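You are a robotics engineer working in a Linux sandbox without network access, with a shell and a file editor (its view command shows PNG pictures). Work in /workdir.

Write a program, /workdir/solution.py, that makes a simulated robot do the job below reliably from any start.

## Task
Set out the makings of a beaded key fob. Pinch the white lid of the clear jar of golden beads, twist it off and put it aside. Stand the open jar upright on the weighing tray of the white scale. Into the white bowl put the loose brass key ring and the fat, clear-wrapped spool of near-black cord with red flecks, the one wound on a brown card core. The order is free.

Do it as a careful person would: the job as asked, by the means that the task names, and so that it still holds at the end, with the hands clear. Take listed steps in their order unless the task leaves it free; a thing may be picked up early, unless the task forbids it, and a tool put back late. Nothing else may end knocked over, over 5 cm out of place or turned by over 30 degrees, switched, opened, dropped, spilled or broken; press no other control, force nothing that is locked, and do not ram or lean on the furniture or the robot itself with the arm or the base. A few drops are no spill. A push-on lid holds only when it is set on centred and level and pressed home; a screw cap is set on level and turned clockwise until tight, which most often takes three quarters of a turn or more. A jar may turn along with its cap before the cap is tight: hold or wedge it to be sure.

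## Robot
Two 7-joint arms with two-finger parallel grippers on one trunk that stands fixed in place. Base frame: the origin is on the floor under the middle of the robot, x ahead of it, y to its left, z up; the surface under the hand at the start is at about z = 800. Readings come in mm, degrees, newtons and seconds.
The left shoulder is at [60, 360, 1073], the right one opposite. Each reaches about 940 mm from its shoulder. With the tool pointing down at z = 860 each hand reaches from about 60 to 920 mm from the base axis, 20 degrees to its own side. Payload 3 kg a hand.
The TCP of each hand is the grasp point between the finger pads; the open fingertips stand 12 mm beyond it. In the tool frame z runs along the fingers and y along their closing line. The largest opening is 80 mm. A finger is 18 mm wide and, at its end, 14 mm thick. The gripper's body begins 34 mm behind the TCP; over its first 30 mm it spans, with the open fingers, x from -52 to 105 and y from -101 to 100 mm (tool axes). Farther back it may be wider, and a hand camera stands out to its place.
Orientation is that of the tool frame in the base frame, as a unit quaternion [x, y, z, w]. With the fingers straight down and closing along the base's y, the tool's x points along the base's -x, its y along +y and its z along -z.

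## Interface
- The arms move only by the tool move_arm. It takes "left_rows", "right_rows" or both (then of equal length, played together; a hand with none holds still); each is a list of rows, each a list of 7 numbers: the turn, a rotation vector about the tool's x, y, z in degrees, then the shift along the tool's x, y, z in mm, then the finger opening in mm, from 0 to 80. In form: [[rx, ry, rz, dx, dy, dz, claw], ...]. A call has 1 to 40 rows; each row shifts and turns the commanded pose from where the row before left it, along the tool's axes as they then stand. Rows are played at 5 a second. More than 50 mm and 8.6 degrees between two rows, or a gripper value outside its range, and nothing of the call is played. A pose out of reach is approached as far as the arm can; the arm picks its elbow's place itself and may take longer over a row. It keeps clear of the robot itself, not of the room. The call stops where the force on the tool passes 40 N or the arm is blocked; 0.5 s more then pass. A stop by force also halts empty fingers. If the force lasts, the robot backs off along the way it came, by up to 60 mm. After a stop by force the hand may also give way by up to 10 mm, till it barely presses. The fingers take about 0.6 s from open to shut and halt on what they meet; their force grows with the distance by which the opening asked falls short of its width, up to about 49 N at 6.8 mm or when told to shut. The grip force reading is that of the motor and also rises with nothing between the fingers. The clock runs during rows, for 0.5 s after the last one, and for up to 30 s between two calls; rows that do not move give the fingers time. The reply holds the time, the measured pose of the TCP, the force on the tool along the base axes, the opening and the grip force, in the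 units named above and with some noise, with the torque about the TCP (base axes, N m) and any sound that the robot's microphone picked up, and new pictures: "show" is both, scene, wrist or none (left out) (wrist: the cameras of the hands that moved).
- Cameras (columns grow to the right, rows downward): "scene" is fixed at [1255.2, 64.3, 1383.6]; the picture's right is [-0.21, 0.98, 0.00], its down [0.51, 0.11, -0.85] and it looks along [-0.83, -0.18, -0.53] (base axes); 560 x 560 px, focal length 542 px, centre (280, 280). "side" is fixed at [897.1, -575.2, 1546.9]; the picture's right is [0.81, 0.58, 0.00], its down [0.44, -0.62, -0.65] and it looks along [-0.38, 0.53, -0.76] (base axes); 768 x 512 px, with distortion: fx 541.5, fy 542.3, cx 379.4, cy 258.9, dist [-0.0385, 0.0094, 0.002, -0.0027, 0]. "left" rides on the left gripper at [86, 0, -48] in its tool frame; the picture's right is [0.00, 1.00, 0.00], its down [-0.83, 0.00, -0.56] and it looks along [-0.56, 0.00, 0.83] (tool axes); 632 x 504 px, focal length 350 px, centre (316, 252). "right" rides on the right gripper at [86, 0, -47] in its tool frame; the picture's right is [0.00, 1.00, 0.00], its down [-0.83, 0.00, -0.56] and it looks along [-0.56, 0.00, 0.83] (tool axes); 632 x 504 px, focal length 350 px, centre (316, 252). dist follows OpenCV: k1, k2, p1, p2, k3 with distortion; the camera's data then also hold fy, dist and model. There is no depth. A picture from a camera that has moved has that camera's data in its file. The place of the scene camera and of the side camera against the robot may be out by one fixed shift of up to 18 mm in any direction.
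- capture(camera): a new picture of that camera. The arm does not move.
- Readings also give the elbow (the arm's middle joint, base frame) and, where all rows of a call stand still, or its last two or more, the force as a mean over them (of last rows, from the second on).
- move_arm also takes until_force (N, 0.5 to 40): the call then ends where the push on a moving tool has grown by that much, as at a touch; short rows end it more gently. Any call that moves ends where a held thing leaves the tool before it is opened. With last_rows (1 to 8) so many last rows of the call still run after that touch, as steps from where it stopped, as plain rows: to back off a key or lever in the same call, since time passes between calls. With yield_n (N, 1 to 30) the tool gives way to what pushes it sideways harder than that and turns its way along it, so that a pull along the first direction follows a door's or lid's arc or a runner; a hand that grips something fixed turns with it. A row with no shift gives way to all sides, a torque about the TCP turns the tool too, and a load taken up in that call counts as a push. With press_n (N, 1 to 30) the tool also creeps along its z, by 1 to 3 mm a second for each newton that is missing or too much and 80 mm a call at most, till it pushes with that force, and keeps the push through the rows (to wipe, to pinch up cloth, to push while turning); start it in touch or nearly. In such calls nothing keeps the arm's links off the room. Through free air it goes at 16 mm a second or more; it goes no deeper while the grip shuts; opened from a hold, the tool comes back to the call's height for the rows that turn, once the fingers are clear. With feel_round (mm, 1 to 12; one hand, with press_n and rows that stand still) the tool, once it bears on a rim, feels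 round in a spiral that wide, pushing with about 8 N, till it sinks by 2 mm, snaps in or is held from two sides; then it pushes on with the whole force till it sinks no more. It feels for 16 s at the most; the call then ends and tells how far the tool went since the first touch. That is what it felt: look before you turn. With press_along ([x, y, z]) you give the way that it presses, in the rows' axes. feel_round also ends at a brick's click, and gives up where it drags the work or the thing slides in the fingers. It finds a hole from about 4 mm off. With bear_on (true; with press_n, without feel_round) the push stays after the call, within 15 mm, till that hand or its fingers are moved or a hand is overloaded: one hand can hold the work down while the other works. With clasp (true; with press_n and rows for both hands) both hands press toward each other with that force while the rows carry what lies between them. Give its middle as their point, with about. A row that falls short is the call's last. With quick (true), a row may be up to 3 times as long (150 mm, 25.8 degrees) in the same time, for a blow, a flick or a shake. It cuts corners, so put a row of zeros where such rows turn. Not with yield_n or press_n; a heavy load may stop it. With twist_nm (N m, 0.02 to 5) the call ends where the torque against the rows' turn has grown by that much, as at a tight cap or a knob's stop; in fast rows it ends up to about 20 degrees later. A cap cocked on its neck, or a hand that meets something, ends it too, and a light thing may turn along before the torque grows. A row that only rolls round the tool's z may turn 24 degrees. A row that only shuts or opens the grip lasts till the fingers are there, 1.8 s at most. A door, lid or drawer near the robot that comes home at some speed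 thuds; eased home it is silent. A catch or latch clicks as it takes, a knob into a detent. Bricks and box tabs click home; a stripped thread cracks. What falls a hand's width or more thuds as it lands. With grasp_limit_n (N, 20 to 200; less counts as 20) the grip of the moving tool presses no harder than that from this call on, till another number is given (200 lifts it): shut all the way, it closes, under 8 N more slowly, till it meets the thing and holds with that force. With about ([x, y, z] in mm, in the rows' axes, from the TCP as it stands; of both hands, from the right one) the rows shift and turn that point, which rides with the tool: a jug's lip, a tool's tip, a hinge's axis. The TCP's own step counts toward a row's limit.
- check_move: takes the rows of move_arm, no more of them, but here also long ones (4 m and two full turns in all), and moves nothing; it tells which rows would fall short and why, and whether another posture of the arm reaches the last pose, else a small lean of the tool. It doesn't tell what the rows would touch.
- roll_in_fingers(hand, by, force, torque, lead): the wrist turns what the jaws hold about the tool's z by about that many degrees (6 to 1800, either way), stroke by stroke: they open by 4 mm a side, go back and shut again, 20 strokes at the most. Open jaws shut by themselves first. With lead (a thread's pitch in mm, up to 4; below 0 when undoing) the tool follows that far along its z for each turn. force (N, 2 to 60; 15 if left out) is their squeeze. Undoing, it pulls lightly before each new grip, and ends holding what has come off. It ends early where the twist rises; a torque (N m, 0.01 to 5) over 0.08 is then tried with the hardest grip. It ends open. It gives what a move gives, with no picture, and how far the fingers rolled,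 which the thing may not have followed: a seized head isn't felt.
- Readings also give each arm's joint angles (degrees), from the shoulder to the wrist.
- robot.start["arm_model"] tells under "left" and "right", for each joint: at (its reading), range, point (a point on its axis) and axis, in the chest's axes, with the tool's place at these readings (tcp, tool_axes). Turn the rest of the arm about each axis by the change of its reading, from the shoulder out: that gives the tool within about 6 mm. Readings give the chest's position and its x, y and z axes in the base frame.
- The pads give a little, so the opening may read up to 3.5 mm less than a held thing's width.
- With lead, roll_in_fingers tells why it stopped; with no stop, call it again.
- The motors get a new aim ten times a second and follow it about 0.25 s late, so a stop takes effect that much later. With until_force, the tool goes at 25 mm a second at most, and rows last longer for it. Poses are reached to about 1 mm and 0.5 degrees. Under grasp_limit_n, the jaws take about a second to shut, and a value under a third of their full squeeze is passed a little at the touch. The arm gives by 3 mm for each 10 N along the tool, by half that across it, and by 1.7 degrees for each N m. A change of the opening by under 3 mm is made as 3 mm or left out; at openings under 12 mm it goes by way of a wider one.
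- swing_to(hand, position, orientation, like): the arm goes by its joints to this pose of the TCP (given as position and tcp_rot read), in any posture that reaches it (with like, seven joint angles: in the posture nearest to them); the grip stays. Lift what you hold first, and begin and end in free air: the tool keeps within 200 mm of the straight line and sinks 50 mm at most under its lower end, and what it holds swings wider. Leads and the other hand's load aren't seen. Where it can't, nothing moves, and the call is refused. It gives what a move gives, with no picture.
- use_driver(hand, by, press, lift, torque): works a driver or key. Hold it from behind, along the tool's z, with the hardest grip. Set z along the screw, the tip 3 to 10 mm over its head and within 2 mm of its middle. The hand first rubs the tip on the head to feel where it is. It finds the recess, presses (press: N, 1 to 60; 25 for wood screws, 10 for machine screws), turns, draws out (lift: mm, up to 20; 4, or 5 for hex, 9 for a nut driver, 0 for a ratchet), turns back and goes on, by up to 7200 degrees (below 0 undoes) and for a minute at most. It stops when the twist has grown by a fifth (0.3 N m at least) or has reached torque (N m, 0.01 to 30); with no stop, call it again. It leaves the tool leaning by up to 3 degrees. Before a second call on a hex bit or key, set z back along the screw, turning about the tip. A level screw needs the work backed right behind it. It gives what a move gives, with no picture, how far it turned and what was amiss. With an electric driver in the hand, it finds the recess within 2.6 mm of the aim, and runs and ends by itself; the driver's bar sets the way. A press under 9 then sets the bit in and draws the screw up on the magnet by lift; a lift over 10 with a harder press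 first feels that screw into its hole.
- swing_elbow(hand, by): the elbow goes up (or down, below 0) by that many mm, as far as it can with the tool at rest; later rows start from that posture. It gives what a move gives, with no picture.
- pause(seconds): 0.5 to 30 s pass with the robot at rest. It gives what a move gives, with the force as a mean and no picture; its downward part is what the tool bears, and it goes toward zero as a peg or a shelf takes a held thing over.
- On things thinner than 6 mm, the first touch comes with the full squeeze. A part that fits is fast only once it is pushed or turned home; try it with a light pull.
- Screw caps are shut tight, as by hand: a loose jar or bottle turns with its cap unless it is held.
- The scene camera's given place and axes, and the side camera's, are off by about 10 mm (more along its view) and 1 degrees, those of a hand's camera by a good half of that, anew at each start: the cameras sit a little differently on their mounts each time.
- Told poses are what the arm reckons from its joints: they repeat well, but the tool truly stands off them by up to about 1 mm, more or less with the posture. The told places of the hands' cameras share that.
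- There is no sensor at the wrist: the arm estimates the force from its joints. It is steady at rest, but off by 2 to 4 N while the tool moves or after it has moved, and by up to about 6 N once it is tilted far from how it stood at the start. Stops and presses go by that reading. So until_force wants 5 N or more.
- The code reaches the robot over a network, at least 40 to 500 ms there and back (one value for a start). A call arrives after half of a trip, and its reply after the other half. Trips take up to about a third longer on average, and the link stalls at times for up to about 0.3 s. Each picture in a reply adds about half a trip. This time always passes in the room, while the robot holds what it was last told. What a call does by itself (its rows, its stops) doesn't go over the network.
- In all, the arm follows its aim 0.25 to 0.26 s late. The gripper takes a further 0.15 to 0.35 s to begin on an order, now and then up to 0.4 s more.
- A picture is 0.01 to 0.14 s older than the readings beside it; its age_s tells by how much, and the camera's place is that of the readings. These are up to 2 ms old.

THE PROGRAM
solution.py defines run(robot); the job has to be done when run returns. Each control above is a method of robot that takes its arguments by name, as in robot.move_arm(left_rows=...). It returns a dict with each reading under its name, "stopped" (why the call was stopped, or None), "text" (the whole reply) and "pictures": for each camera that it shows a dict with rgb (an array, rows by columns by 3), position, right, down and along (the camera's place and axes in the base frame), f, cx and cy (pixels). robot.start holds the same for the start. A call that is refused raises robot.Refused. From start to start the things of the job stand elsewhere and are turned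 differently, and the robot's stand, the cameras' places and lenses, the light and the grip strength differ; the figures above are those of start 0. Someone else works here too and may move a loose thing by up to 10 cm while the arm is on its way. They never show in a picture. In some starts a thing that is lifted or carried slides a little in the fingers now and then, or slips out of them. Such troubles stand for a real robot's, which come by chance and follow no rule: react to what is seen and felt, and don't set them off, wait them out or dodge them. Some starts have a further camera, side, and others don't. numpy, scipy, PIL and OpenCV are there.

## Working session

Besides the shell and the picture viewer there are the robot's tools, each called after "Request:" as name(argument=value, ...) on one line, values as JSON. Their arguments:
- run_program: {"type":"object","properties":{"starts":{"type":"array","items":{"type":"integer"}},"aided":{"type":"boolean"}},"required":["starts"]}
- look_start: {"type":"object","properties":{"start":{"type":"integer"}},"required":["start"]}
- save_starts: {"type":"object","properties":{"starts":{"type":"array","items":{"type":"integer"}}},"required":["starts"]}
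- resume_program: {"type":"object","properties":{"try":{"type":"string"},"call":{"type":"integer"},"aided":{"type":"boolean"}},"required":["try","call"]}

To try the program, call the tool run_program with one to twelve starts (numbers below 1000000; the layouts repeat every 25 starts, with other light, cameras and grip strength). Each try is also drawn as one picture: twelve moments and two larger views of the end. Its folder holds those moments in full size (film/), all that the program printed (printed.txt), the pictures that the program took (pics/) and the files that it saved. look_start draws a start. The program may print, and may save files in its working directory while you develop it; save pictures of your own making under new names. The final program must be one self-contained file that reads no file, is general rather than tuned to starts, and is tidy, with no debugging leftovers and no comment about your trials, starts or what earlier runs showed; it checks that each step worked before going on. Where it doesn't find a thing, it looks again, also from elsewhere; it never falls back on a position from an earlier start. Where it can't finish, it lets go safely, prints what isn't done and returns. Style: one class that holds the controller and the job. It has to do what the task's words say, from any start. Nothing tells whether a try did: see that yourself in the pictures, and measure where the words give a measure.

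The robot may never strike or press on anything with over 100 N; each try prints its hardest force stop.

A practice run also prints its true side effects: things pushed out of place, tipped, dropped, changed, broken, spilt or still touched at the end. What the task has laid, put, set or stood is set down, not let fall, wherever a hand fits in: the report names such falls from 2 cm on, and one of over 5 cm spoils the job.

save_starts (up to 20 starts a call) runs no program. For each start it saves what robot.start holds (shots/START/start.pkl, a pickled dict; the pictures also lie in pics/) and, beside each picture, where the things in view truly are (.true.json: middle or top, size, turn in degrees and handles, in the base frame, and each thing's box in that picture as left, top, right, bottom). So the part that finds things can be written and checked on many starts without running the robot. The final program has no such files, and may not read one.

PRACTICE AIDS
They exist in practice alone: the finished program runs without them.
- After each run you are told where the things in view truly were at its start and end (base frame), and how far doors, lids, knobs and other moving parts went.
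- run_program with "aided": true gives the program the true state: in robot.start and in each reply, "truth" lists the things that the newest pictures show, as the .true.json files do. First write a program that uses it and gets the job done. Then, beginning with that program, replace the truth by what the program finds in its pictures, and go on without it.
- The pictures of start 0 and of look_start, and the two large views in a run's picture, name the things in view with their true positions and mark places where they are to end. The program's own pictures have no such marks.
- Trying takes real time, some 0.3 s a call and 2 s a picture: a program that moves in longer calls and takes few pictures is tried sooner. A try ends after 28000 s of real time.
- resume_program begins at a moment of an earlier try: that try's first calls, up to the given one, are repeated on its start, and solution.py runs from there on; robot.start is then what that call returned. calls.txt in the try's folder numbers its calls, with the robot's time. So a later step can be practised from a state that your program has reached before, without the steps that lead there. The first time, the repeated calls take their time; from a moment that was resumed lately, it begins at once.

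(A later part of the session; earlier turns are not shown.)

View /tmp/a.png

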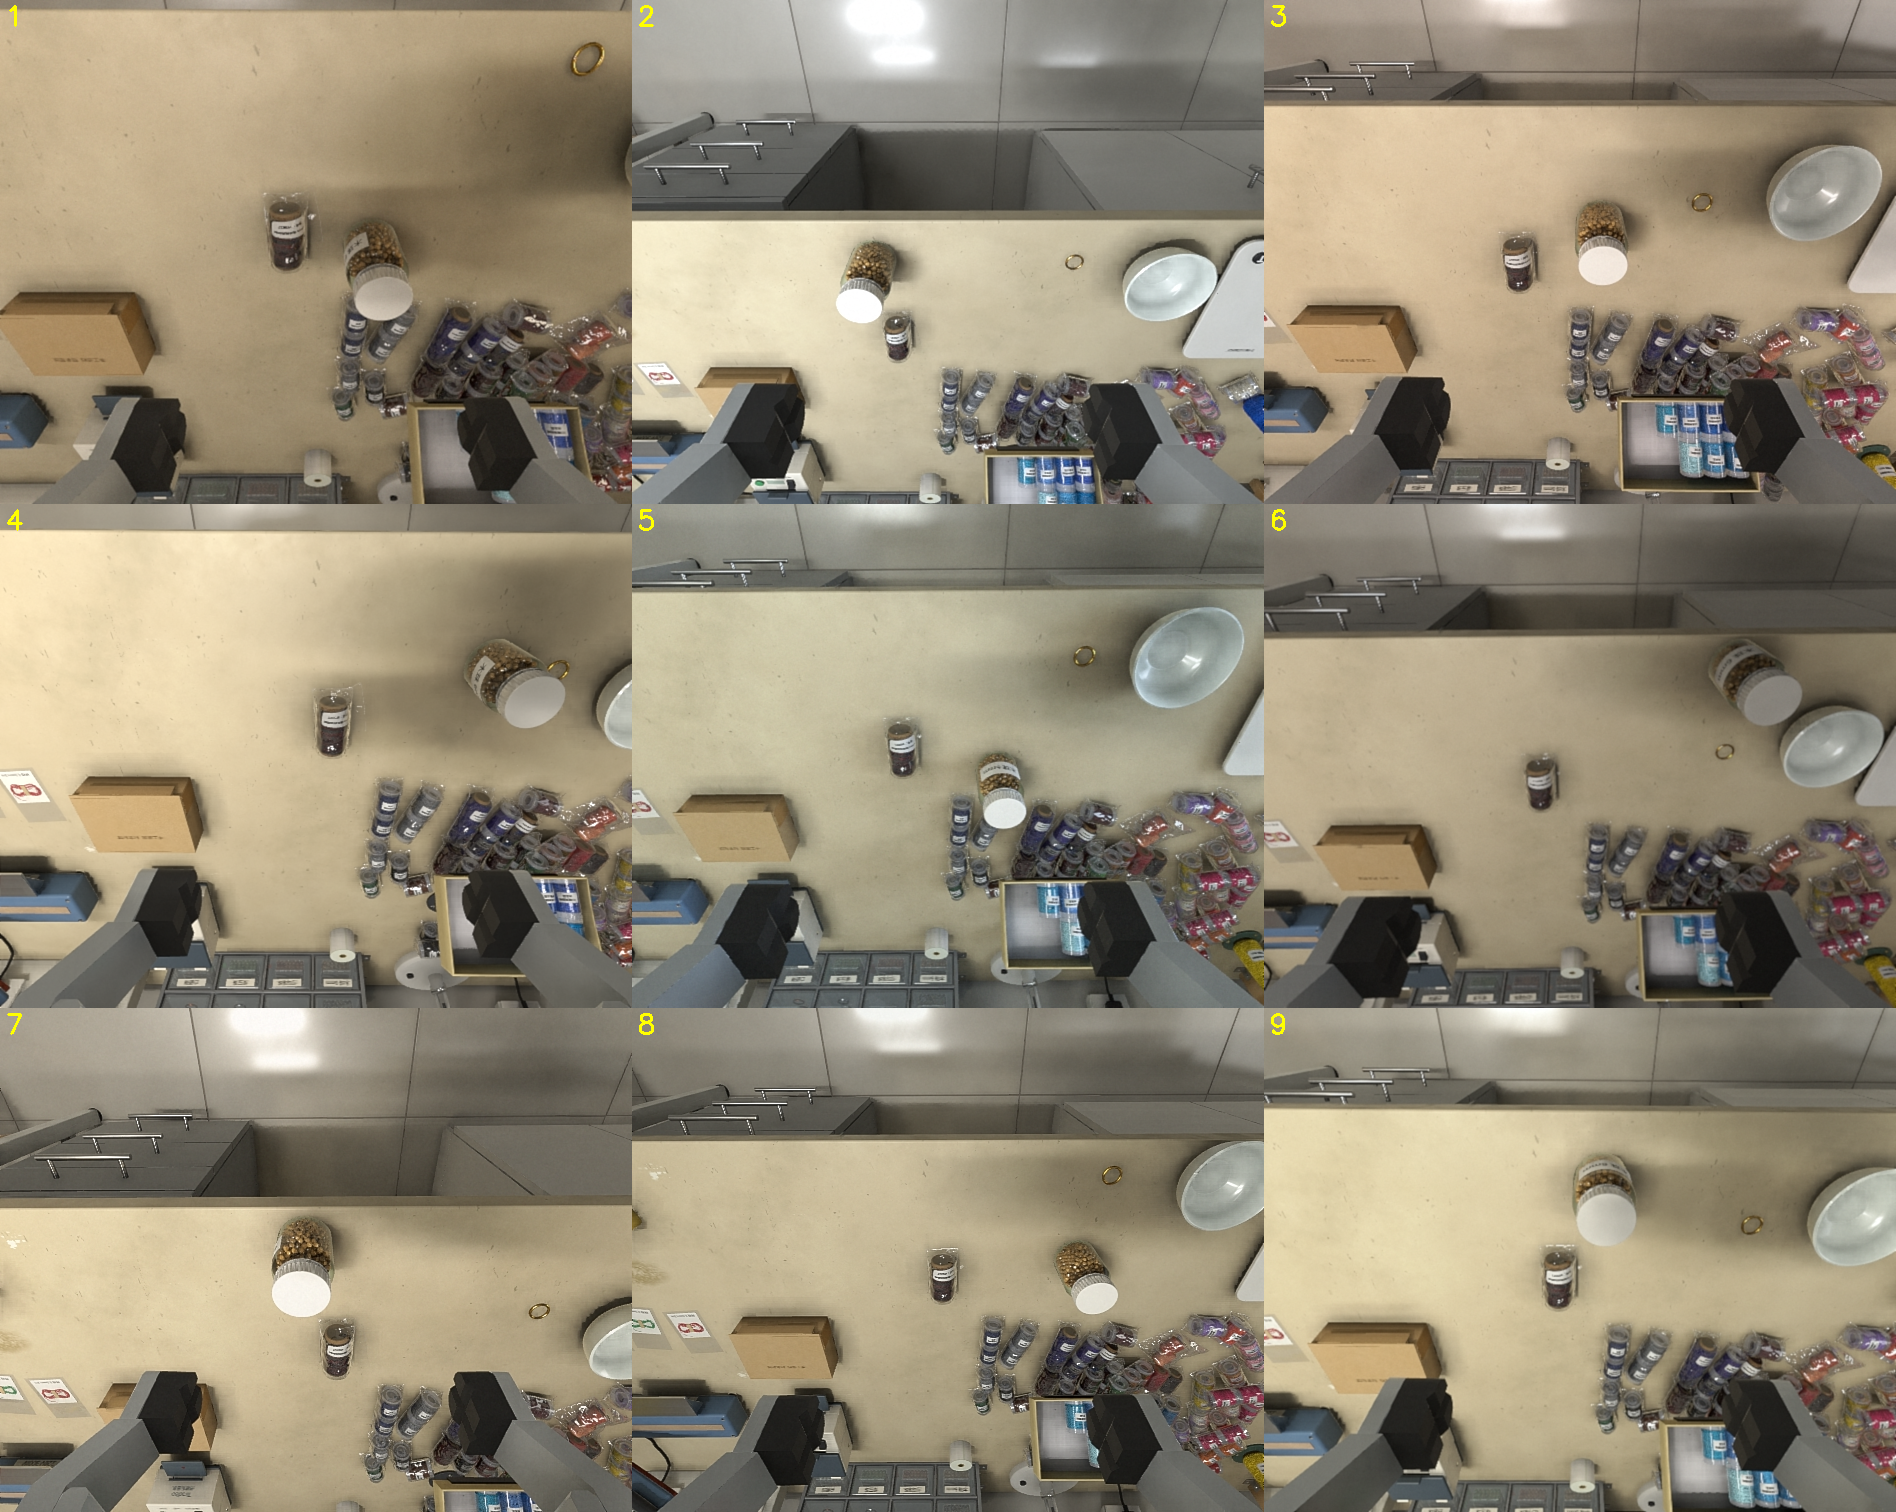

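View /tmp/b.png

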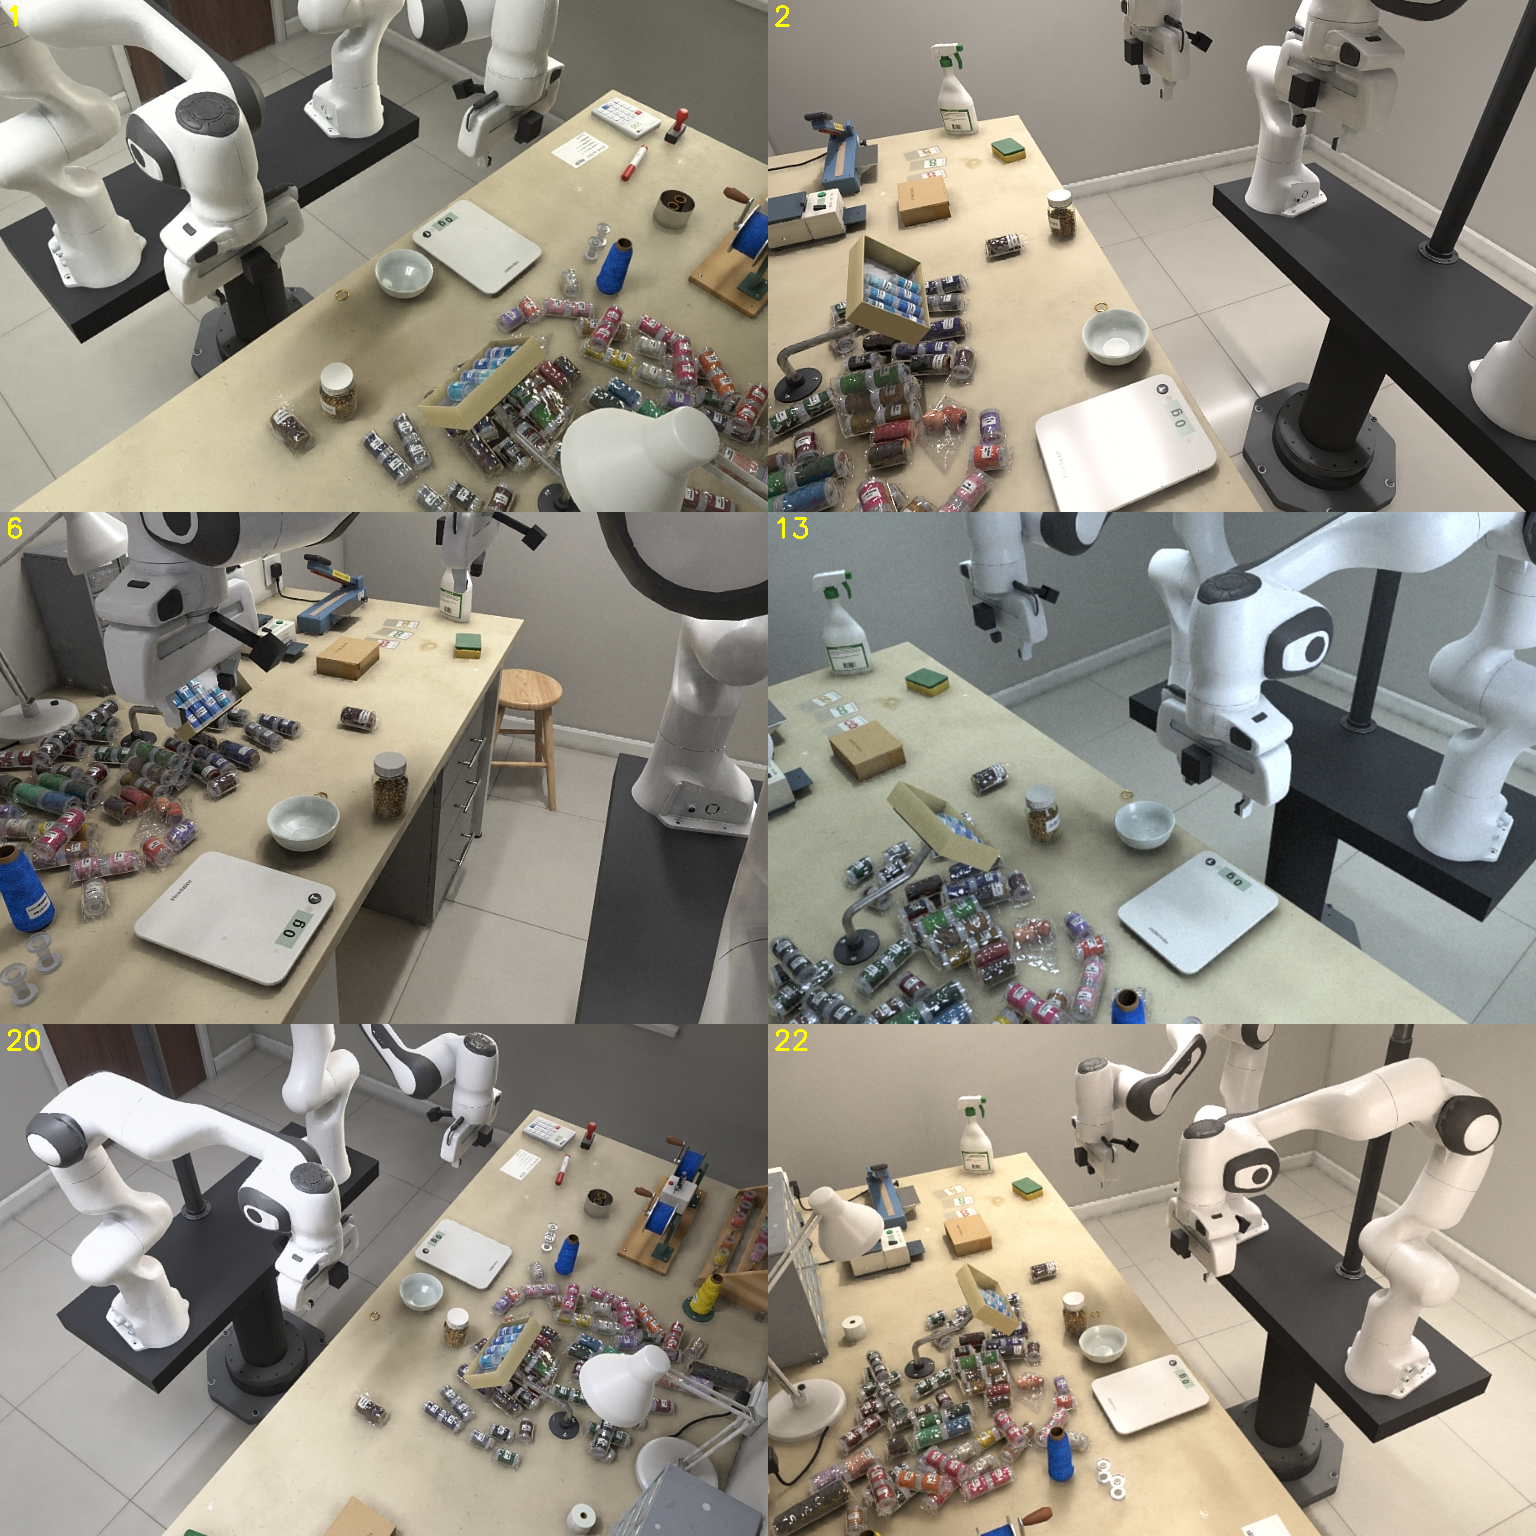

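View /tmp/c.png

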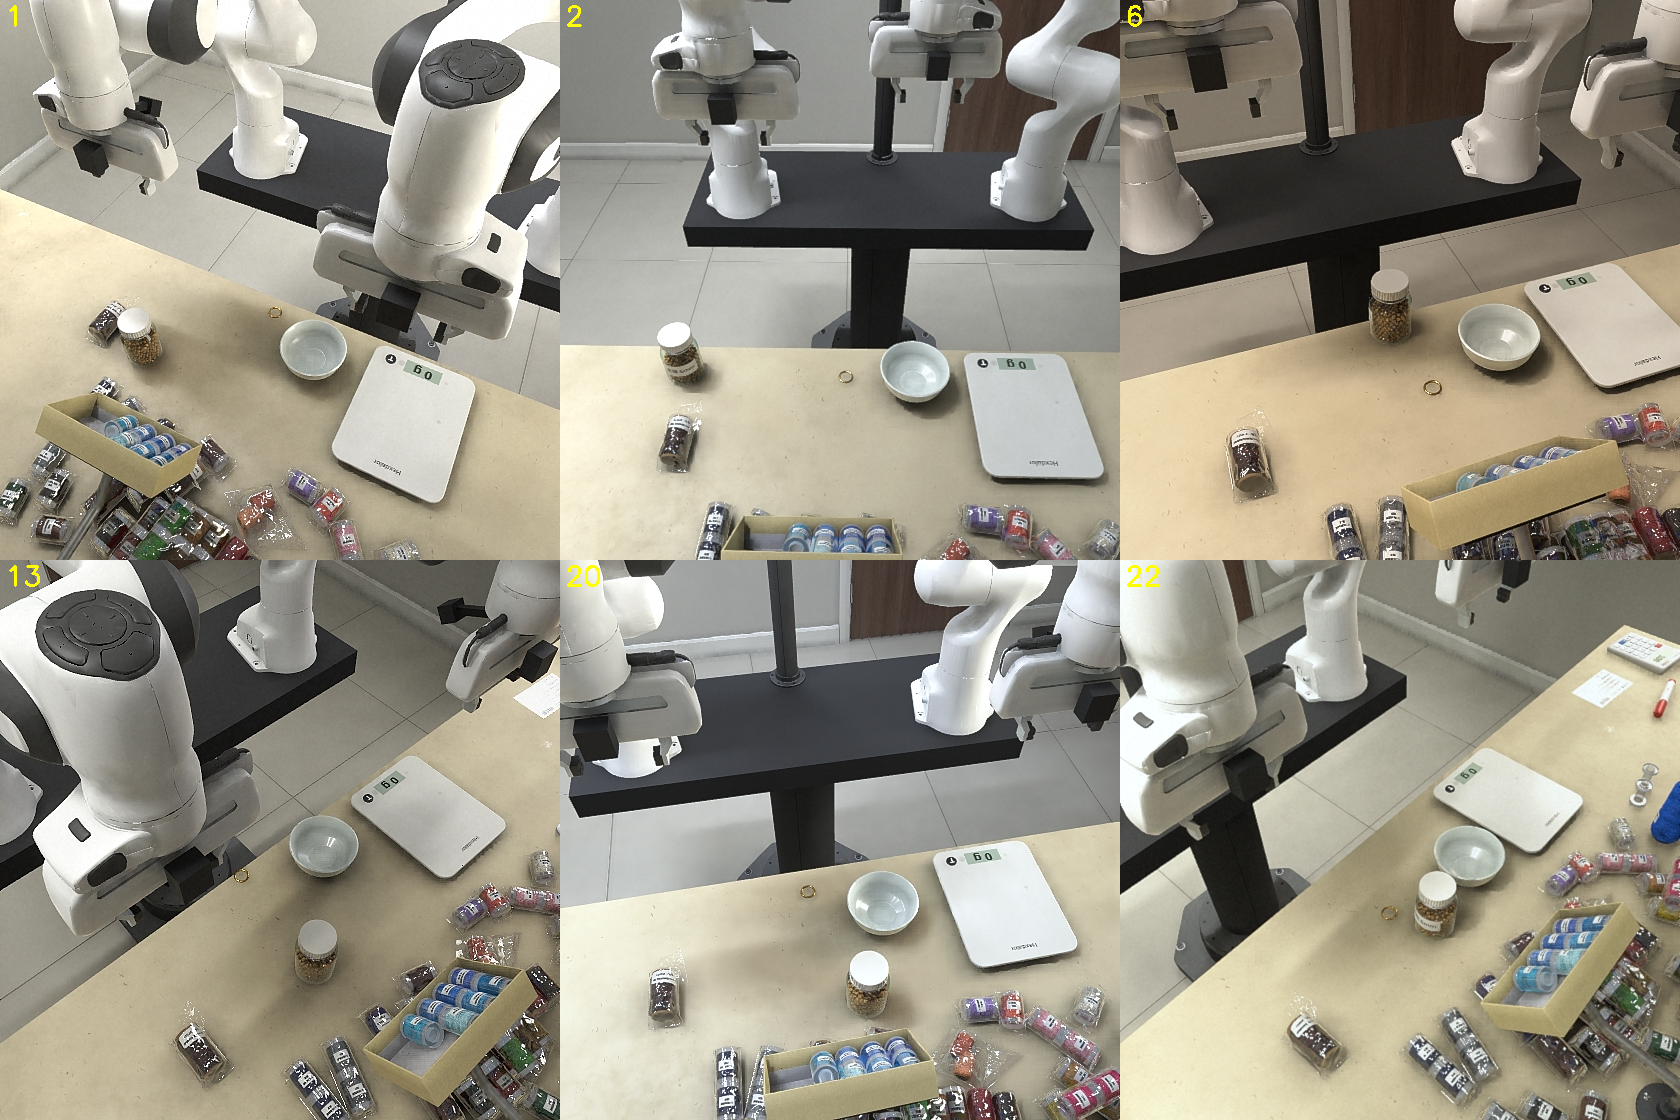

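View /tmp/d.png

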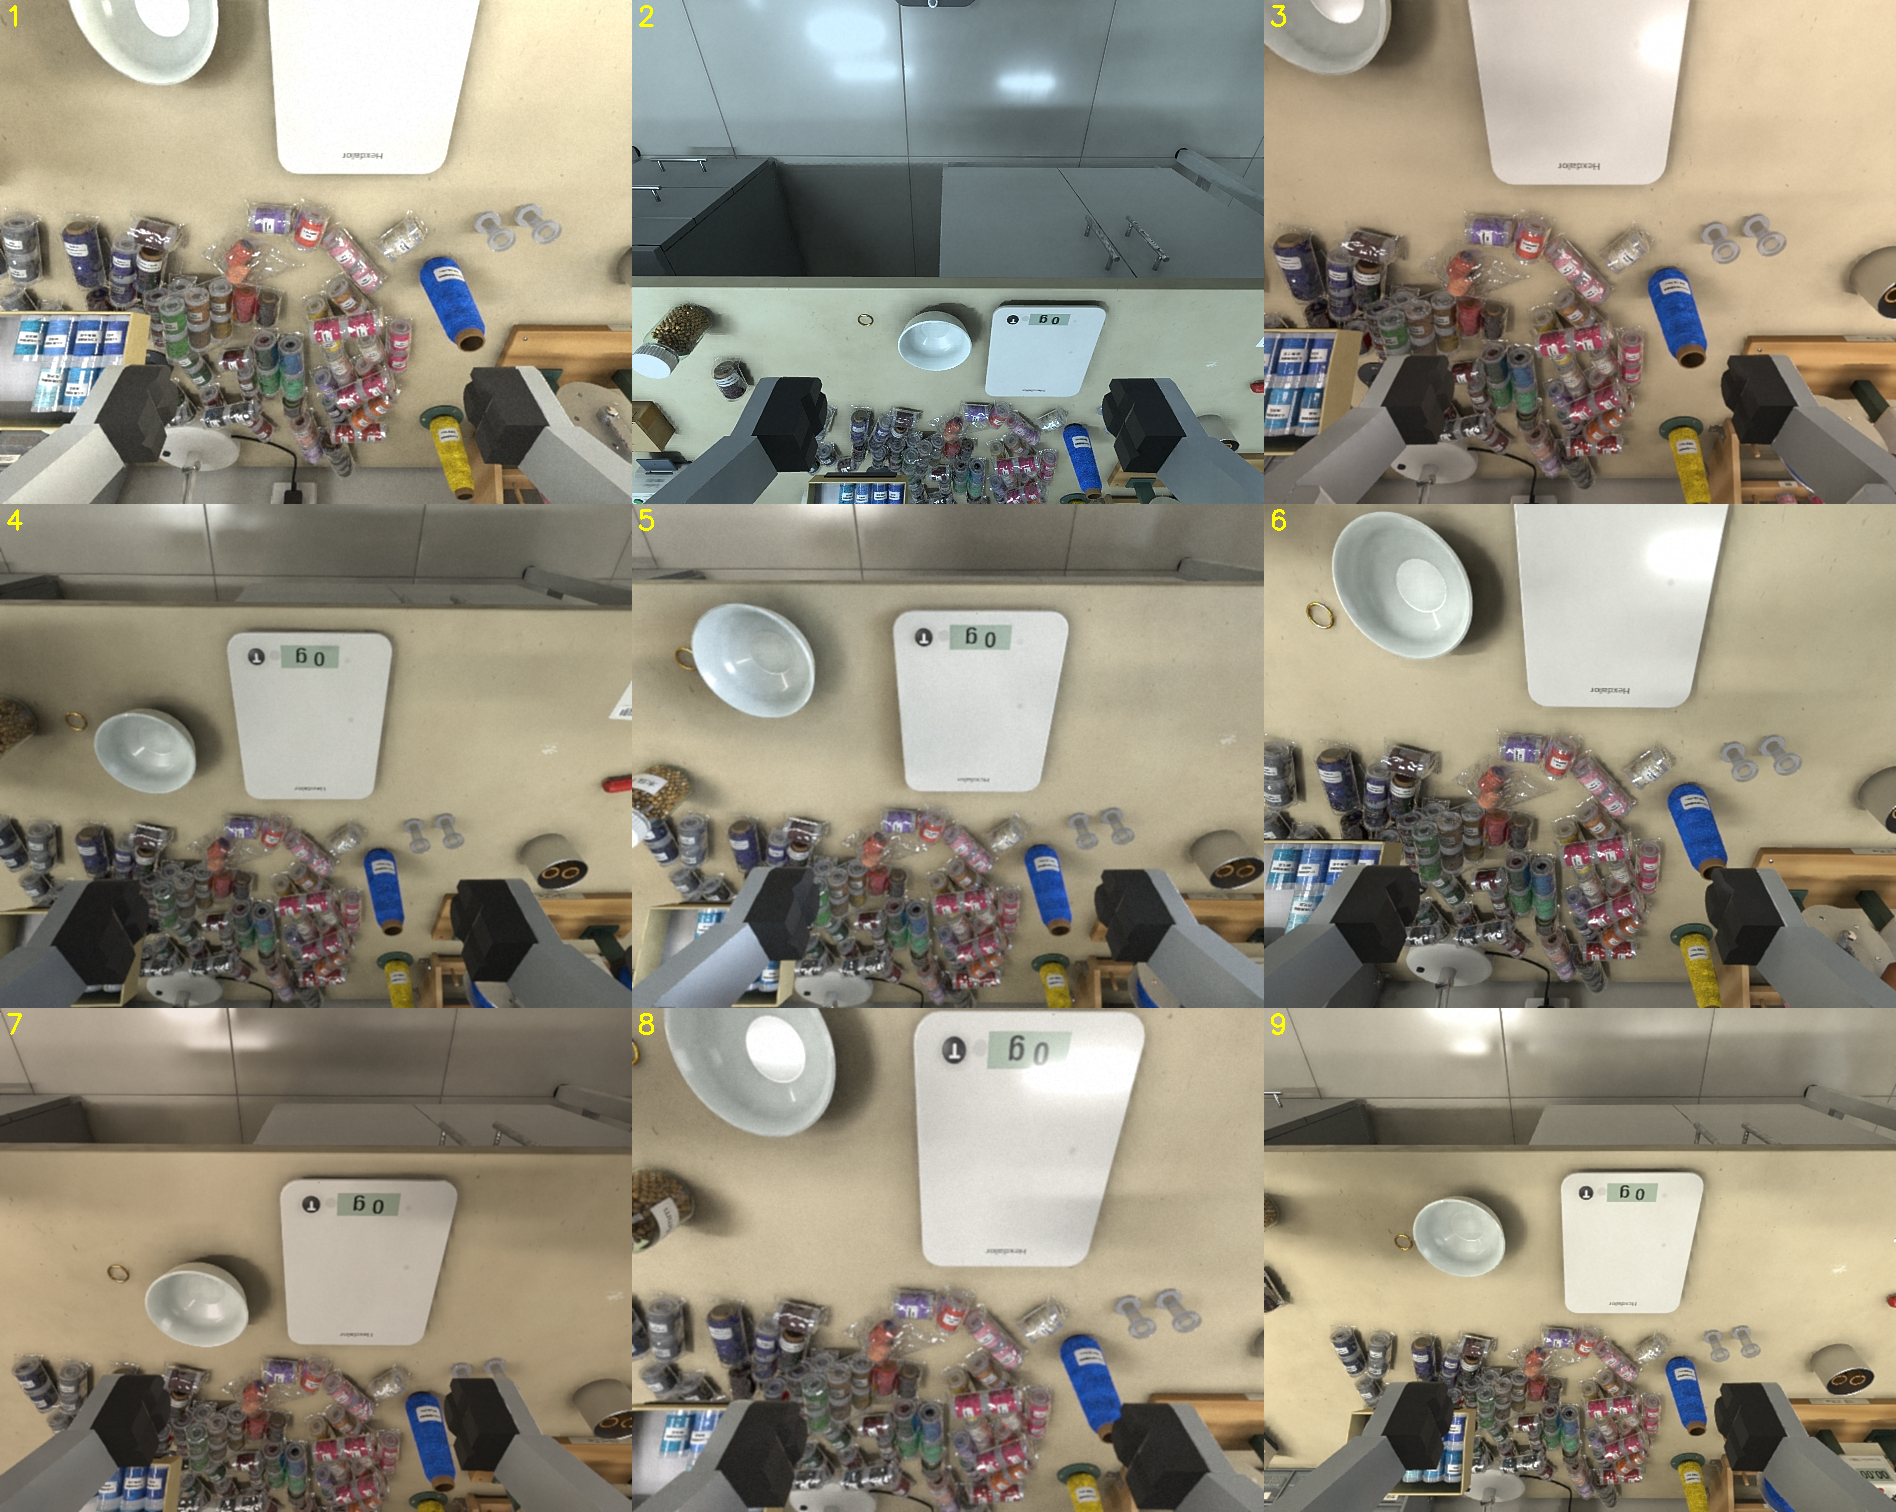

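```bash
cd /workdir; cat > dev/base.py <<'E'
import numpy as np, cv2, pickle
from scipy.spatial.transform import Rotation as Rot

def down(yaw):
    return Rot.from_euler('z', yaw, degrees=True).as_matrix() @ np.diag([-1., 1., -1.])

class Ctl:
    def __init__(s, robot):
        s.r = robot; s.st = robot.start; s.n = 0
        s.grip = {h: s.st[h+'_opening'] for h in ('left', 'right')}
        s.T = {}
        s.take(s.st)
    def take(s, rep):
        s.st = rep
        for t in rep.get('truth', []) or []:
            s.T[t['name'] + ('_top' if 'top' in t else '')] = t
        return rep
    def pose(s, h):
        return np.array(s.st[h+'_position'], float), Rot.from_quat(s.st[h+'_tcp_rot']).as_matrix()
    def rows(s, h, p, R, claw, step=45., turn=8.):
        p0, R0 = s.pose(h)
        R = R0 if R is None else R
        rv = Rot.from_matrix(R0.T @ R).as_rotvec()
        d = np.asarray(p, float) - p0
        n = int(max(1, np.ceil(np.linalg.norm(d)/step), np.ceil(np.degrees(np.linalg.norm(rv))/turn)))
        out = []
        for i in range(n):
            Ri = R0 @ Rot.from_rotvec(rv*i/n).as_matrix()
            out.append([*np.degrees(rv/n), *(Ri.T @ d/n), claw])
        return [[float(v) for v in r] for r in out]
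    def go(s, h, p, R=None, claw=None, step=45., turn=8., **k):
        if claw is not None: s.grip[h] = claw
        rep = s.take(s.r.move_arm(**{h+'_rows': s.rows(h, p, R, s.grip[h], step, turn)}, **k))
        s.log(h, 'go %s' % np.round(p, 1))
        return rep
    def raw(s, h, rows, **k):
        s.grip[h] = rows[-1][6]
        rep = s.take(s.r.move_arm(**{h+'_rows': rows}, **k)); s.log(h, 'raw'); return rep
    def log(s, h, w):
        st = s.st
        e = Rot.from_matrix(s.pose(h)[1] @ np.diag([-1., 1., -1.])).as_euler('xyz', degrees=True)
        print('%.1f' % st['t'], h[0], w, '->', st[h+'_position'], np.round(e, 1), 'F', st[h+'_wrist_force'], 'M', st[h+'_wrist_torque'], 'o', st[h+'_opening'], st[h+'_grip_force'], st['stopped'] or '')
    def snap(s, cam, tag=''):
        rep = s.r.capture(camera=cam)
        for t in rep.get('truth', []) or []:
            s.T[t['name'] + ('_top' if 'top' in t else '')] = t
        pic = rep['pictures'][cam]
        s.n += 1
        pickle.dump(dict(pic=pic, cam=cam, pose=s.pose(cam) if cam in s.grip else None, truth=dict(s.T)), open('snap_%03d_%s_%s.pkl' % (s.n, cam, tag), 'wb'))
        return rep
E
cat dev/base.py > solution.py; cat >> solution.py <<'E'

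def run(robot):
    c = Ctl(robot)
    lid = np.array(c.T['bead jar lid']['centre'])
    def jar():
        c.snap('scene')
        print('   jar', c.T['bead jar']['centre'], c.T['bead jar']['yaw'], 'lid', c.T['bead jar lid']['centre'], c.T['bead jar lid']['yaw'])
    c.go('right', [*lid[:2], 980], down(0))
    rep = c.snap('right'); print(rep.keys()); print(rep['text'])
    c.go('right', [*lid[:2], 930], down(-60))
    c.snap('right')
    c.go('right', [*lid[:2], 893], down(-60), step=15)
    c.snap('right')
    c.raw('right', [[0]*6+[0]]*3)
    c.snap('right')
    jar()
    for i in range(2):
        c.raw('right', [[0, 0, -5, 0, 0, 0, 0]]*3)
        jar()
    for P in (10, 20, 30):
        for i in range(2):
            rep = c.raw('right', [[0]*7]*4+[[0, 0, -3, 0, 0, 0, 0]]*5, press_n=P)
            jar()
    print(rep['text'])
    c.raw('right', [[0]*6+[80]]*3)
    c.go('right', [*lid[:2], 980])
E
```

```text
(no output)
```

Request:
run_program(starts=[0], aided=true)

```text
start 0: the program ran to its end; ended at 31 s after 27 calls; force stops 0; side effects: none; picture: runs/003_start0/film.png
truly, at the start (base frame, mm): bead jar middle [607.0, -393.0, 846.0], turned -58.0 degrees; wrapped red and teal spool middle [711.0, -331.0, 818.0], turned -90.0 degrees; bead bowl top [692.0, 10.0, 807.0], turned -104.0 degrees; brass key ring middle [543.0, -74.0, 802.0], turned 144.0 degrees; bench scale pan top [678.0, 190.0, 818.0], turned -90.0 degrees; bench scale tare button middle [574.0, 135.0, 819.0], slid to -0.0 (shut 0.0, open 2.0); bench scale middle [660.0, 190.0, 809.0], turned -90.0 degrees; bead jar lid middle [607.0, -393.0, 889.0], turned -58.0 degrees; bead bowl middle [692.0, 10.0, 823.0], turned -104.0 degrees; wrapped lilac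 spool middle [827.0, 92.0, 814.0], turned 174.0 degrees; wrapped coral spool middle [838.0, 136.0, 814.0], turned 72.0 degrees; iceland blue cord spool middle [903.0, -52.0, 922.0], turned -90.0 degrees; prussian blue cord spool middle [903.0, -82.0, 922.0], turned -90.0 degrees; wrapped dusky rose spool middle [849.0, -42.0, 815.0], turned -17.0 degrees; sea blue cord spool middle [932.0, -53.0, 956.0], turned -90.0 degrees; wrapped ivory spool middle [854.0, 244.0, 814.0], turned 46.0 degrees
truly, at the end (base frame, mm): bead jar middle [611.0, -391.0, 846.0], turned 62.0 degrees; wrapped red and teal spool middle [711.0, -331.0, 818.0], turned -90.0 degrees; bead bowl top [692.0, 10.0, 807.0], turned -104.0 degrees; brass key ring middle [543.0, -74.0, 802.0], turned 144.0 degrees; bench scale pan top [678.0, 190.0, 818.0], turned -90.0 degrees; bead jar lid middle [611.0, -391.0, 889.0], turned 62.0 degrees; bench scale tare button middle [574.0, 135.0, 819.0], slid to -0.0 (shut 0.0, open 2.0); bench scale middle [660.0, 190.0, 809.0], turned -90.0 degrees; bead bowl middle [692.0, 10.0, 823.0], turned -104.0 degrees; navy twin pack middle [862.0, -260.0, 814.0], turned -93.0 degrees; slate twin pack middle [870.0, -213.0, 814.0], turned -110.0 degrees; wrapped lilac spool middle [827.0, 92.0, 814.0], turned 174.0 degrees; wrapped coral spool middle [838.0, 136.0, 814.0], turned 72.0 degrees; jade blue cord spool middle [903.0, -141.0, 922.0], turned -90.0 degrees; wrapped purple cone middle [888.0, -134.0, 815.0], turned -100.0 degrees; iceland blue cord spool middle [903.0, -52.0, 922.0], turned -90.0 degrees
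truly, parts that move: bench scale tare button slides from 0 (shut) to 2 (open) mm: -0 at the start, -0 to -0 on the way, -0 at the end; mailing box lid turns from 0 (shut) to 115 (open) degrees: -0 at the start, -0 to -0 on the way, -0 at the end
 49.3 49.0 
   jar [607.0, -393.0, 847.0] -58.0 lid [607.0, -393.0, 889.0] -58.0
9.7 r raw -> [607.1, -392.8, 892.9] [  0.3   0.1 -44.8] F [-0.7, -0.1, 3.1] M [0.08, -0.07, 0.17] o 49.3 48.9 
   jar [608.0, -393.0, 847.0] -43.0 lid [608.0, -393.0, 889.0] -43.0
11.1 r raw -> [607.0, -392.0, 892.7] [  0.2  -0.2 -29.5] F [1.0, -0.2, 1.1] M [0.0, 0.14, 0.24] o 49.3 49.2 
   jar [608.0, -393.0, 847.0] -28.0 lid [608.0, -393.0, 889.0] -28.0
13.7 r raw -> [607.8, -392.0, 892.8] [  0.4  -0.1 -14.9] F [3.2, 0.2, 8.9] M [0.16, 0.09, 0.09] o 49.3 48.6 
   jar [609.0, -392.0, 846.0] -13.0 lid [609.0, -392.0, 889.0] -13.0
16.4 r raw -> [608.1, -392.2, 892.9] [ 0.5 -0.3  0.5] F [2.7, 1.8, 10.3] M [0.26, 0.46, -0.03] o 49.3 48.8 
   jar [609.0, -392.0, 847.0] 2.0 lid [609.0, -392.0, 889.0] 2.0
19.0 r raw -> [609.2, -391.8, 892.6] [ 0.2 -0.4 15.1] F [-1.3, 0.7, 20.5] M [0.35, -0.04, -0.03] o 49.3 49.4 
   jar [610.0, -392.0, 846.0] 17.0 lid [610.0, -392.0, 889.0] 17.0
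21.6 r raw -> [608.9, -391.5, 892.6] [ 0.1 -0.4 30. ] F [1.5, 0.9, 17.5] M [0.31, 0.3, 0.03] o 49.3 48.7 
   jar [610.0, -391.0, 846.0] 32.0 lid [610.0, -391.0, 889.0] 32.0
24.2 r raw -> [610.3, -391.6, 892.3] [-0.2 -0.5 44.9] F [0.9, 0.4, 31.5] M [0.33, 0.36, -0.12] o 49.3 49.1 
   jar [611.0, -391.0, 846.0] 47.0 lid [611.0, -391.0, 889.0] 47.0
26.8 r raw -> [610.3, -391.6, 892.2] [-0.3 -0.5 59.7] F [-3.2, 0.5, 33.4] M [0.14, 0.08, -0.21] o 49.3 48.1 
   jar [611.0, -390.0, 846.0] 61.0 lid [611.0, -391.0, 889.0] 62.0
t: 26.8
left_position: [565.0, 99.4, 1079.8]
left_tcp_rot: [0.0, 1.0, 0.0, 0.0]
left_wrist_force: [0.6, -0.3, 0.1]
left_wrist_torque: [-0.01, 0.0, -0.07]
left_opening: 80.0
left_grip_force: 0.1
left_joint angles: [21.6, 3.3, 5.8, 113.1, -0.4, 63.6, 27.6]
left_elbow: [150.1, 315.0, 1384.0]
right_position: [610.3, -391.6, 892.2]
right_tcp_rot: [-0.498, 0.867, 0.0, 0.005]
right_wrist_force: [-3.2, 0.5, 33.4]
right_wrist_torque: [0.14, 0.08, -0.21]
right_opening: 49.3
right_grip_force: 48.1
right_joint angles: [-14.3, 16.0, 10.8, 127.2, -4.4, 36.7, -60.1]
right_elbow: [224.2, -386.0, 1354.1]
right joints allow a turn about the tool's z of: [190.0, -180.0]
chest position: [-0.8, 0.6, 1073.0]
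chest axes: [[1.0, 0.0, 0.0007], [0.0, 1.0, -0.0004], [-0.0007, 0.0004, 1.0]]
29.5 r raw -> [610.5, -391.9, 892.3] [-0.3 -0.5 60. ] F [-1.2, -1.3, 1.7] M [-0.03, -0.11, 0.05] o 80.0 0.1 
30.6 r go [ 607. -393.  980.] -> [604.4, -393.5, 964.1] [-0.  -0.3 59.9] F [-0.9, -3.3, 0.3] M [0.37, -0.2, 0.13] o 80.0 0.0
```

```bash
cd /workdir/runs/003_start0; ls . pics film; head -50 printed.txt | cut -c1-220; cat calls.txt | head -12 | cut -c1-200; python3 -c "
import cv2,glob,numpy as np
f=sorted(glob.glob('pics/*right.png'))
print(f)
ims=[cv2.imread(a) for a in f[-4:]]
cv2.imwrite('/tmp/a.png',np.vstack([np.hstack(ims[:2]),np.hstack(ims[2:])]))"
```

```text
.:
calls.txt
film
film.png
pics
printed.txt
snap_001_right_.pkl
snap_002_right_.pkl
snap_003_right_.pkl
snap_004_right_.pkl
snap_005_scene_.pkl
snap_006_scene_.pkl
snap_007_scene_.pkl
snap_008_scene_.pkl
snap_009_scene_.pkl
snap_010_scene_.pkl
snap_011_scene_.pkl
snap_012_scene_.pkl
snap_013_scene_.pkl
solution.py

film:
00_0s.png
01_6s.png
02_8s.png
03_10s.png
04_11s.png
05_14s.png
06_16s.png
07_19s.png
08_22s.png
09_24s.png
10_27s.png
11_31s.png

pics:
000_left.json
000_left.png
000_right.json
000_right.png
000_scene.json
000_scene.png
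000_side.json
000_side.png
002_right.json
002_right.png
004_right.json
004_right.png
007_right.json
007_right.png
009_right.json
009_right.png
010_scene.json
010_scene.png
012_scene.json
012_scene.png
014_scene.json
014_scene.png
016_scene.json
016_scene.png
018_scene.json
018_scene.png
020_scene.json
020_scene.png
022_scene.json
022_scene.png
024_scene.json
024_scene.png
026_scene.json
026_scene.png
1.8 r go [ 607. -393.  980.] -> [607.1, -393.7, 979.5] [0.  0.1 0. ] F [-1.1, -1.3, -0.6] M [0.0, -0.05, 0.25] o 80.0 0.0 
dict_keys(['stopped', 'text', 'taken', 'truth', 'pictures'])
taken
4.3 r go [ 607. -393.  930.] -> [607.3, -392.7, 930.8] [  0.1   0.1 -60.3] F [0.0, -0.5, -0.6] M [0.17, 0.03, 0.21] o 80.0 0.0 
5.8 r go [ 607. -393.  893.] -> [607.0, -392.0, 892.6] [  0.1   0.1 -59.7] F [1.4, -1.8, 3.4] M [0.13, 0.21, 0.33] o 80.0 0.0 
7.8 r raw -> [606.9, -392.1, 892.7] [  0.2   0.1 -59.7] F [1.4, -1.9, 3.4] M [0.14, 0.21, 0.34] o 49.3 49.0 
   jar [607.0, -393.0, 847.0] -58.0 lid [607.0, -393.0, 889.0] -58.0
9.7 r raw -> [607.1, -392.8, 892.9] [  0.3   0.1 -44.8] F [-0.7, -0.1, 3.1] M [0.08, -0.07, 0.17] o 49.3 48.9 
   jar [608.0, -393.0, 847.0] -43.0 lid [608.0, -393.0, 889.0] -43.0
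11.1 r raw -> [607.0, -392.0, 892.7] [  0.2  -0.2 -29.5] F [1.0, -0.2, 1.1] M [0.0, 0.14, 0.24] o 49.3 49.2 
   jar [608.0, -393.0, 847.0] -28.0 lid [608.0, -393.0, 889.0] -28.0
13.7 r raw -> [607.8, -392.0, 892.8] [  0.4  -0.1 -14.9] F [3.2, 0.2, 8.9] M [0.16, 0.09, 0.09] o 49.3 48.6 
   jar [609.0, -392.0, 846.0] -13.0 lid [609.0, -392.0, 889.0] -13.0
16.4 r raw -> [608.1, -392.2, 892.9] [ 0.5 -0.3  0.5] F [2.7, 1.8, 10.3] M [0.26, 0.46, -0.03] o 49.3 48.8 
   jar [609.0, -392.0, 847.0] 2.0 lid [609.0, -392.0, 889.0] 2.0
19.0 r raw -> [609.2, -391.8, 892.6] [ 0.2 -0.4 15.1] F [-1.3, 0.7, 20.5] M [0.35, -0.04, -0.03] o 49.3 49.4 
   jar [610.0, -392.0, 846.0] 17.0 lid [610.0, -392.0, 889.0] 17.0
21.6 r raw -> [608.9, -391.5, 892.6] [ 0.1 -0.4 30. ] F [1.5, 0.9, 17.5] M [0.31, 0.3, 0.03] o 49.3 48.7 
   jar [610.0, -391.0, 846.0] 32.0 lid [610.0, -391.0, 889.0] 32.0
24.2 r raw -> [610.3, -391.6, 892.3] [-0.2 -0.5 44.9] F [0.9, 0.4, 31.5] M [0.33, 0.36, -0.12] o 49.3 49.1 
   jar [611.0, -391.0, 846.0] 47.0 lid [611.0, -391.0, 889.0] 47.0
26.8 r raw -> [610.3, -391.6, 892.2] [-0.3 -0.5 59.7] F [-3.2, 0.5, 33.4] M [0.14, 0.08, -0.21] o 49.3 48.1 
   jar [611.0, -390.0, 846.0] 61.0 lid [611.0, -391.0, 889.0] 62.0
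t: 26.8
left_position: [565.0, 99.4, 1079.8]
left_tcp_rot: [0.0, 1.0, 0.0, 0.0]
left_wrist_force: [0.6, -0.3, 0.1]
left_wrist_torque: [-0.01, 0.0, -0.07]
left_opening: 80.0
left_grip_force: 0.1
left_joint angles: [21.6, 3.3, 5.8, 113.1, -0.4, 63.6, 27.6]
left_elbow: [150.1, 315.0, 1384.0]
right_position: [610.3, -391.6, 892.2]
right_tcp_rot: [-0.498, 0.867, 0.0, 0.005]
right_wrist_force: [-3.2, 0.5, 33.4]
right_wrist_torque: [0.14, 0.08, -0.21]
right_opening: 49.3
right_grip_force: 48.1
right_joint angles: [-14.3, 16.0, 10.8, 127.2, -4.4, 36.7, -60.1]
right_elbow: [224.2, -386.0, 1354.1]
right joints allow a turn about the tool's z of: [190.0, -180.0]
chest position: [-0.8, 0.6, 1073.0]
chest axes: [[1.0, 0.0, 0.0007], [0.0, 1.0, -0.0004], [-0.0007, 0.0004, 1.0]]
29.5 r raw -> [610.5, -391.9, 892.3] [-0.3 -0.5 60. ] F [-1.2, -1.3, 1.7] M [-0.03, -0.11, 0.05] o 80.0 0.1 
30.6 r go [ 607. -393.  980.] -> [604.4, -393.5, 964.1] [-0.  -0.3 59.9] F [-0.9, -3.3, 0.3] M [0.37, -0.2, 0.13] o 80.0 0.0 
1 1.8 s move_arm
2 1.9 s capture
3 4.3 s move_arm
4 4.5 s capture
5 5.8 s move_arm
6 5.9 s capture
7 7.8 s move_arm
8 7.9 s capture
9 8.2 s capture
10 9.7 s move_arm
11 9.8 s capture
12 11.1 s move_arm
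['pics/000_right.png', 'pics/002_right.png', 'pics/004_right.png', 'pics/007_right.png', 'pics/009_right.png']
```

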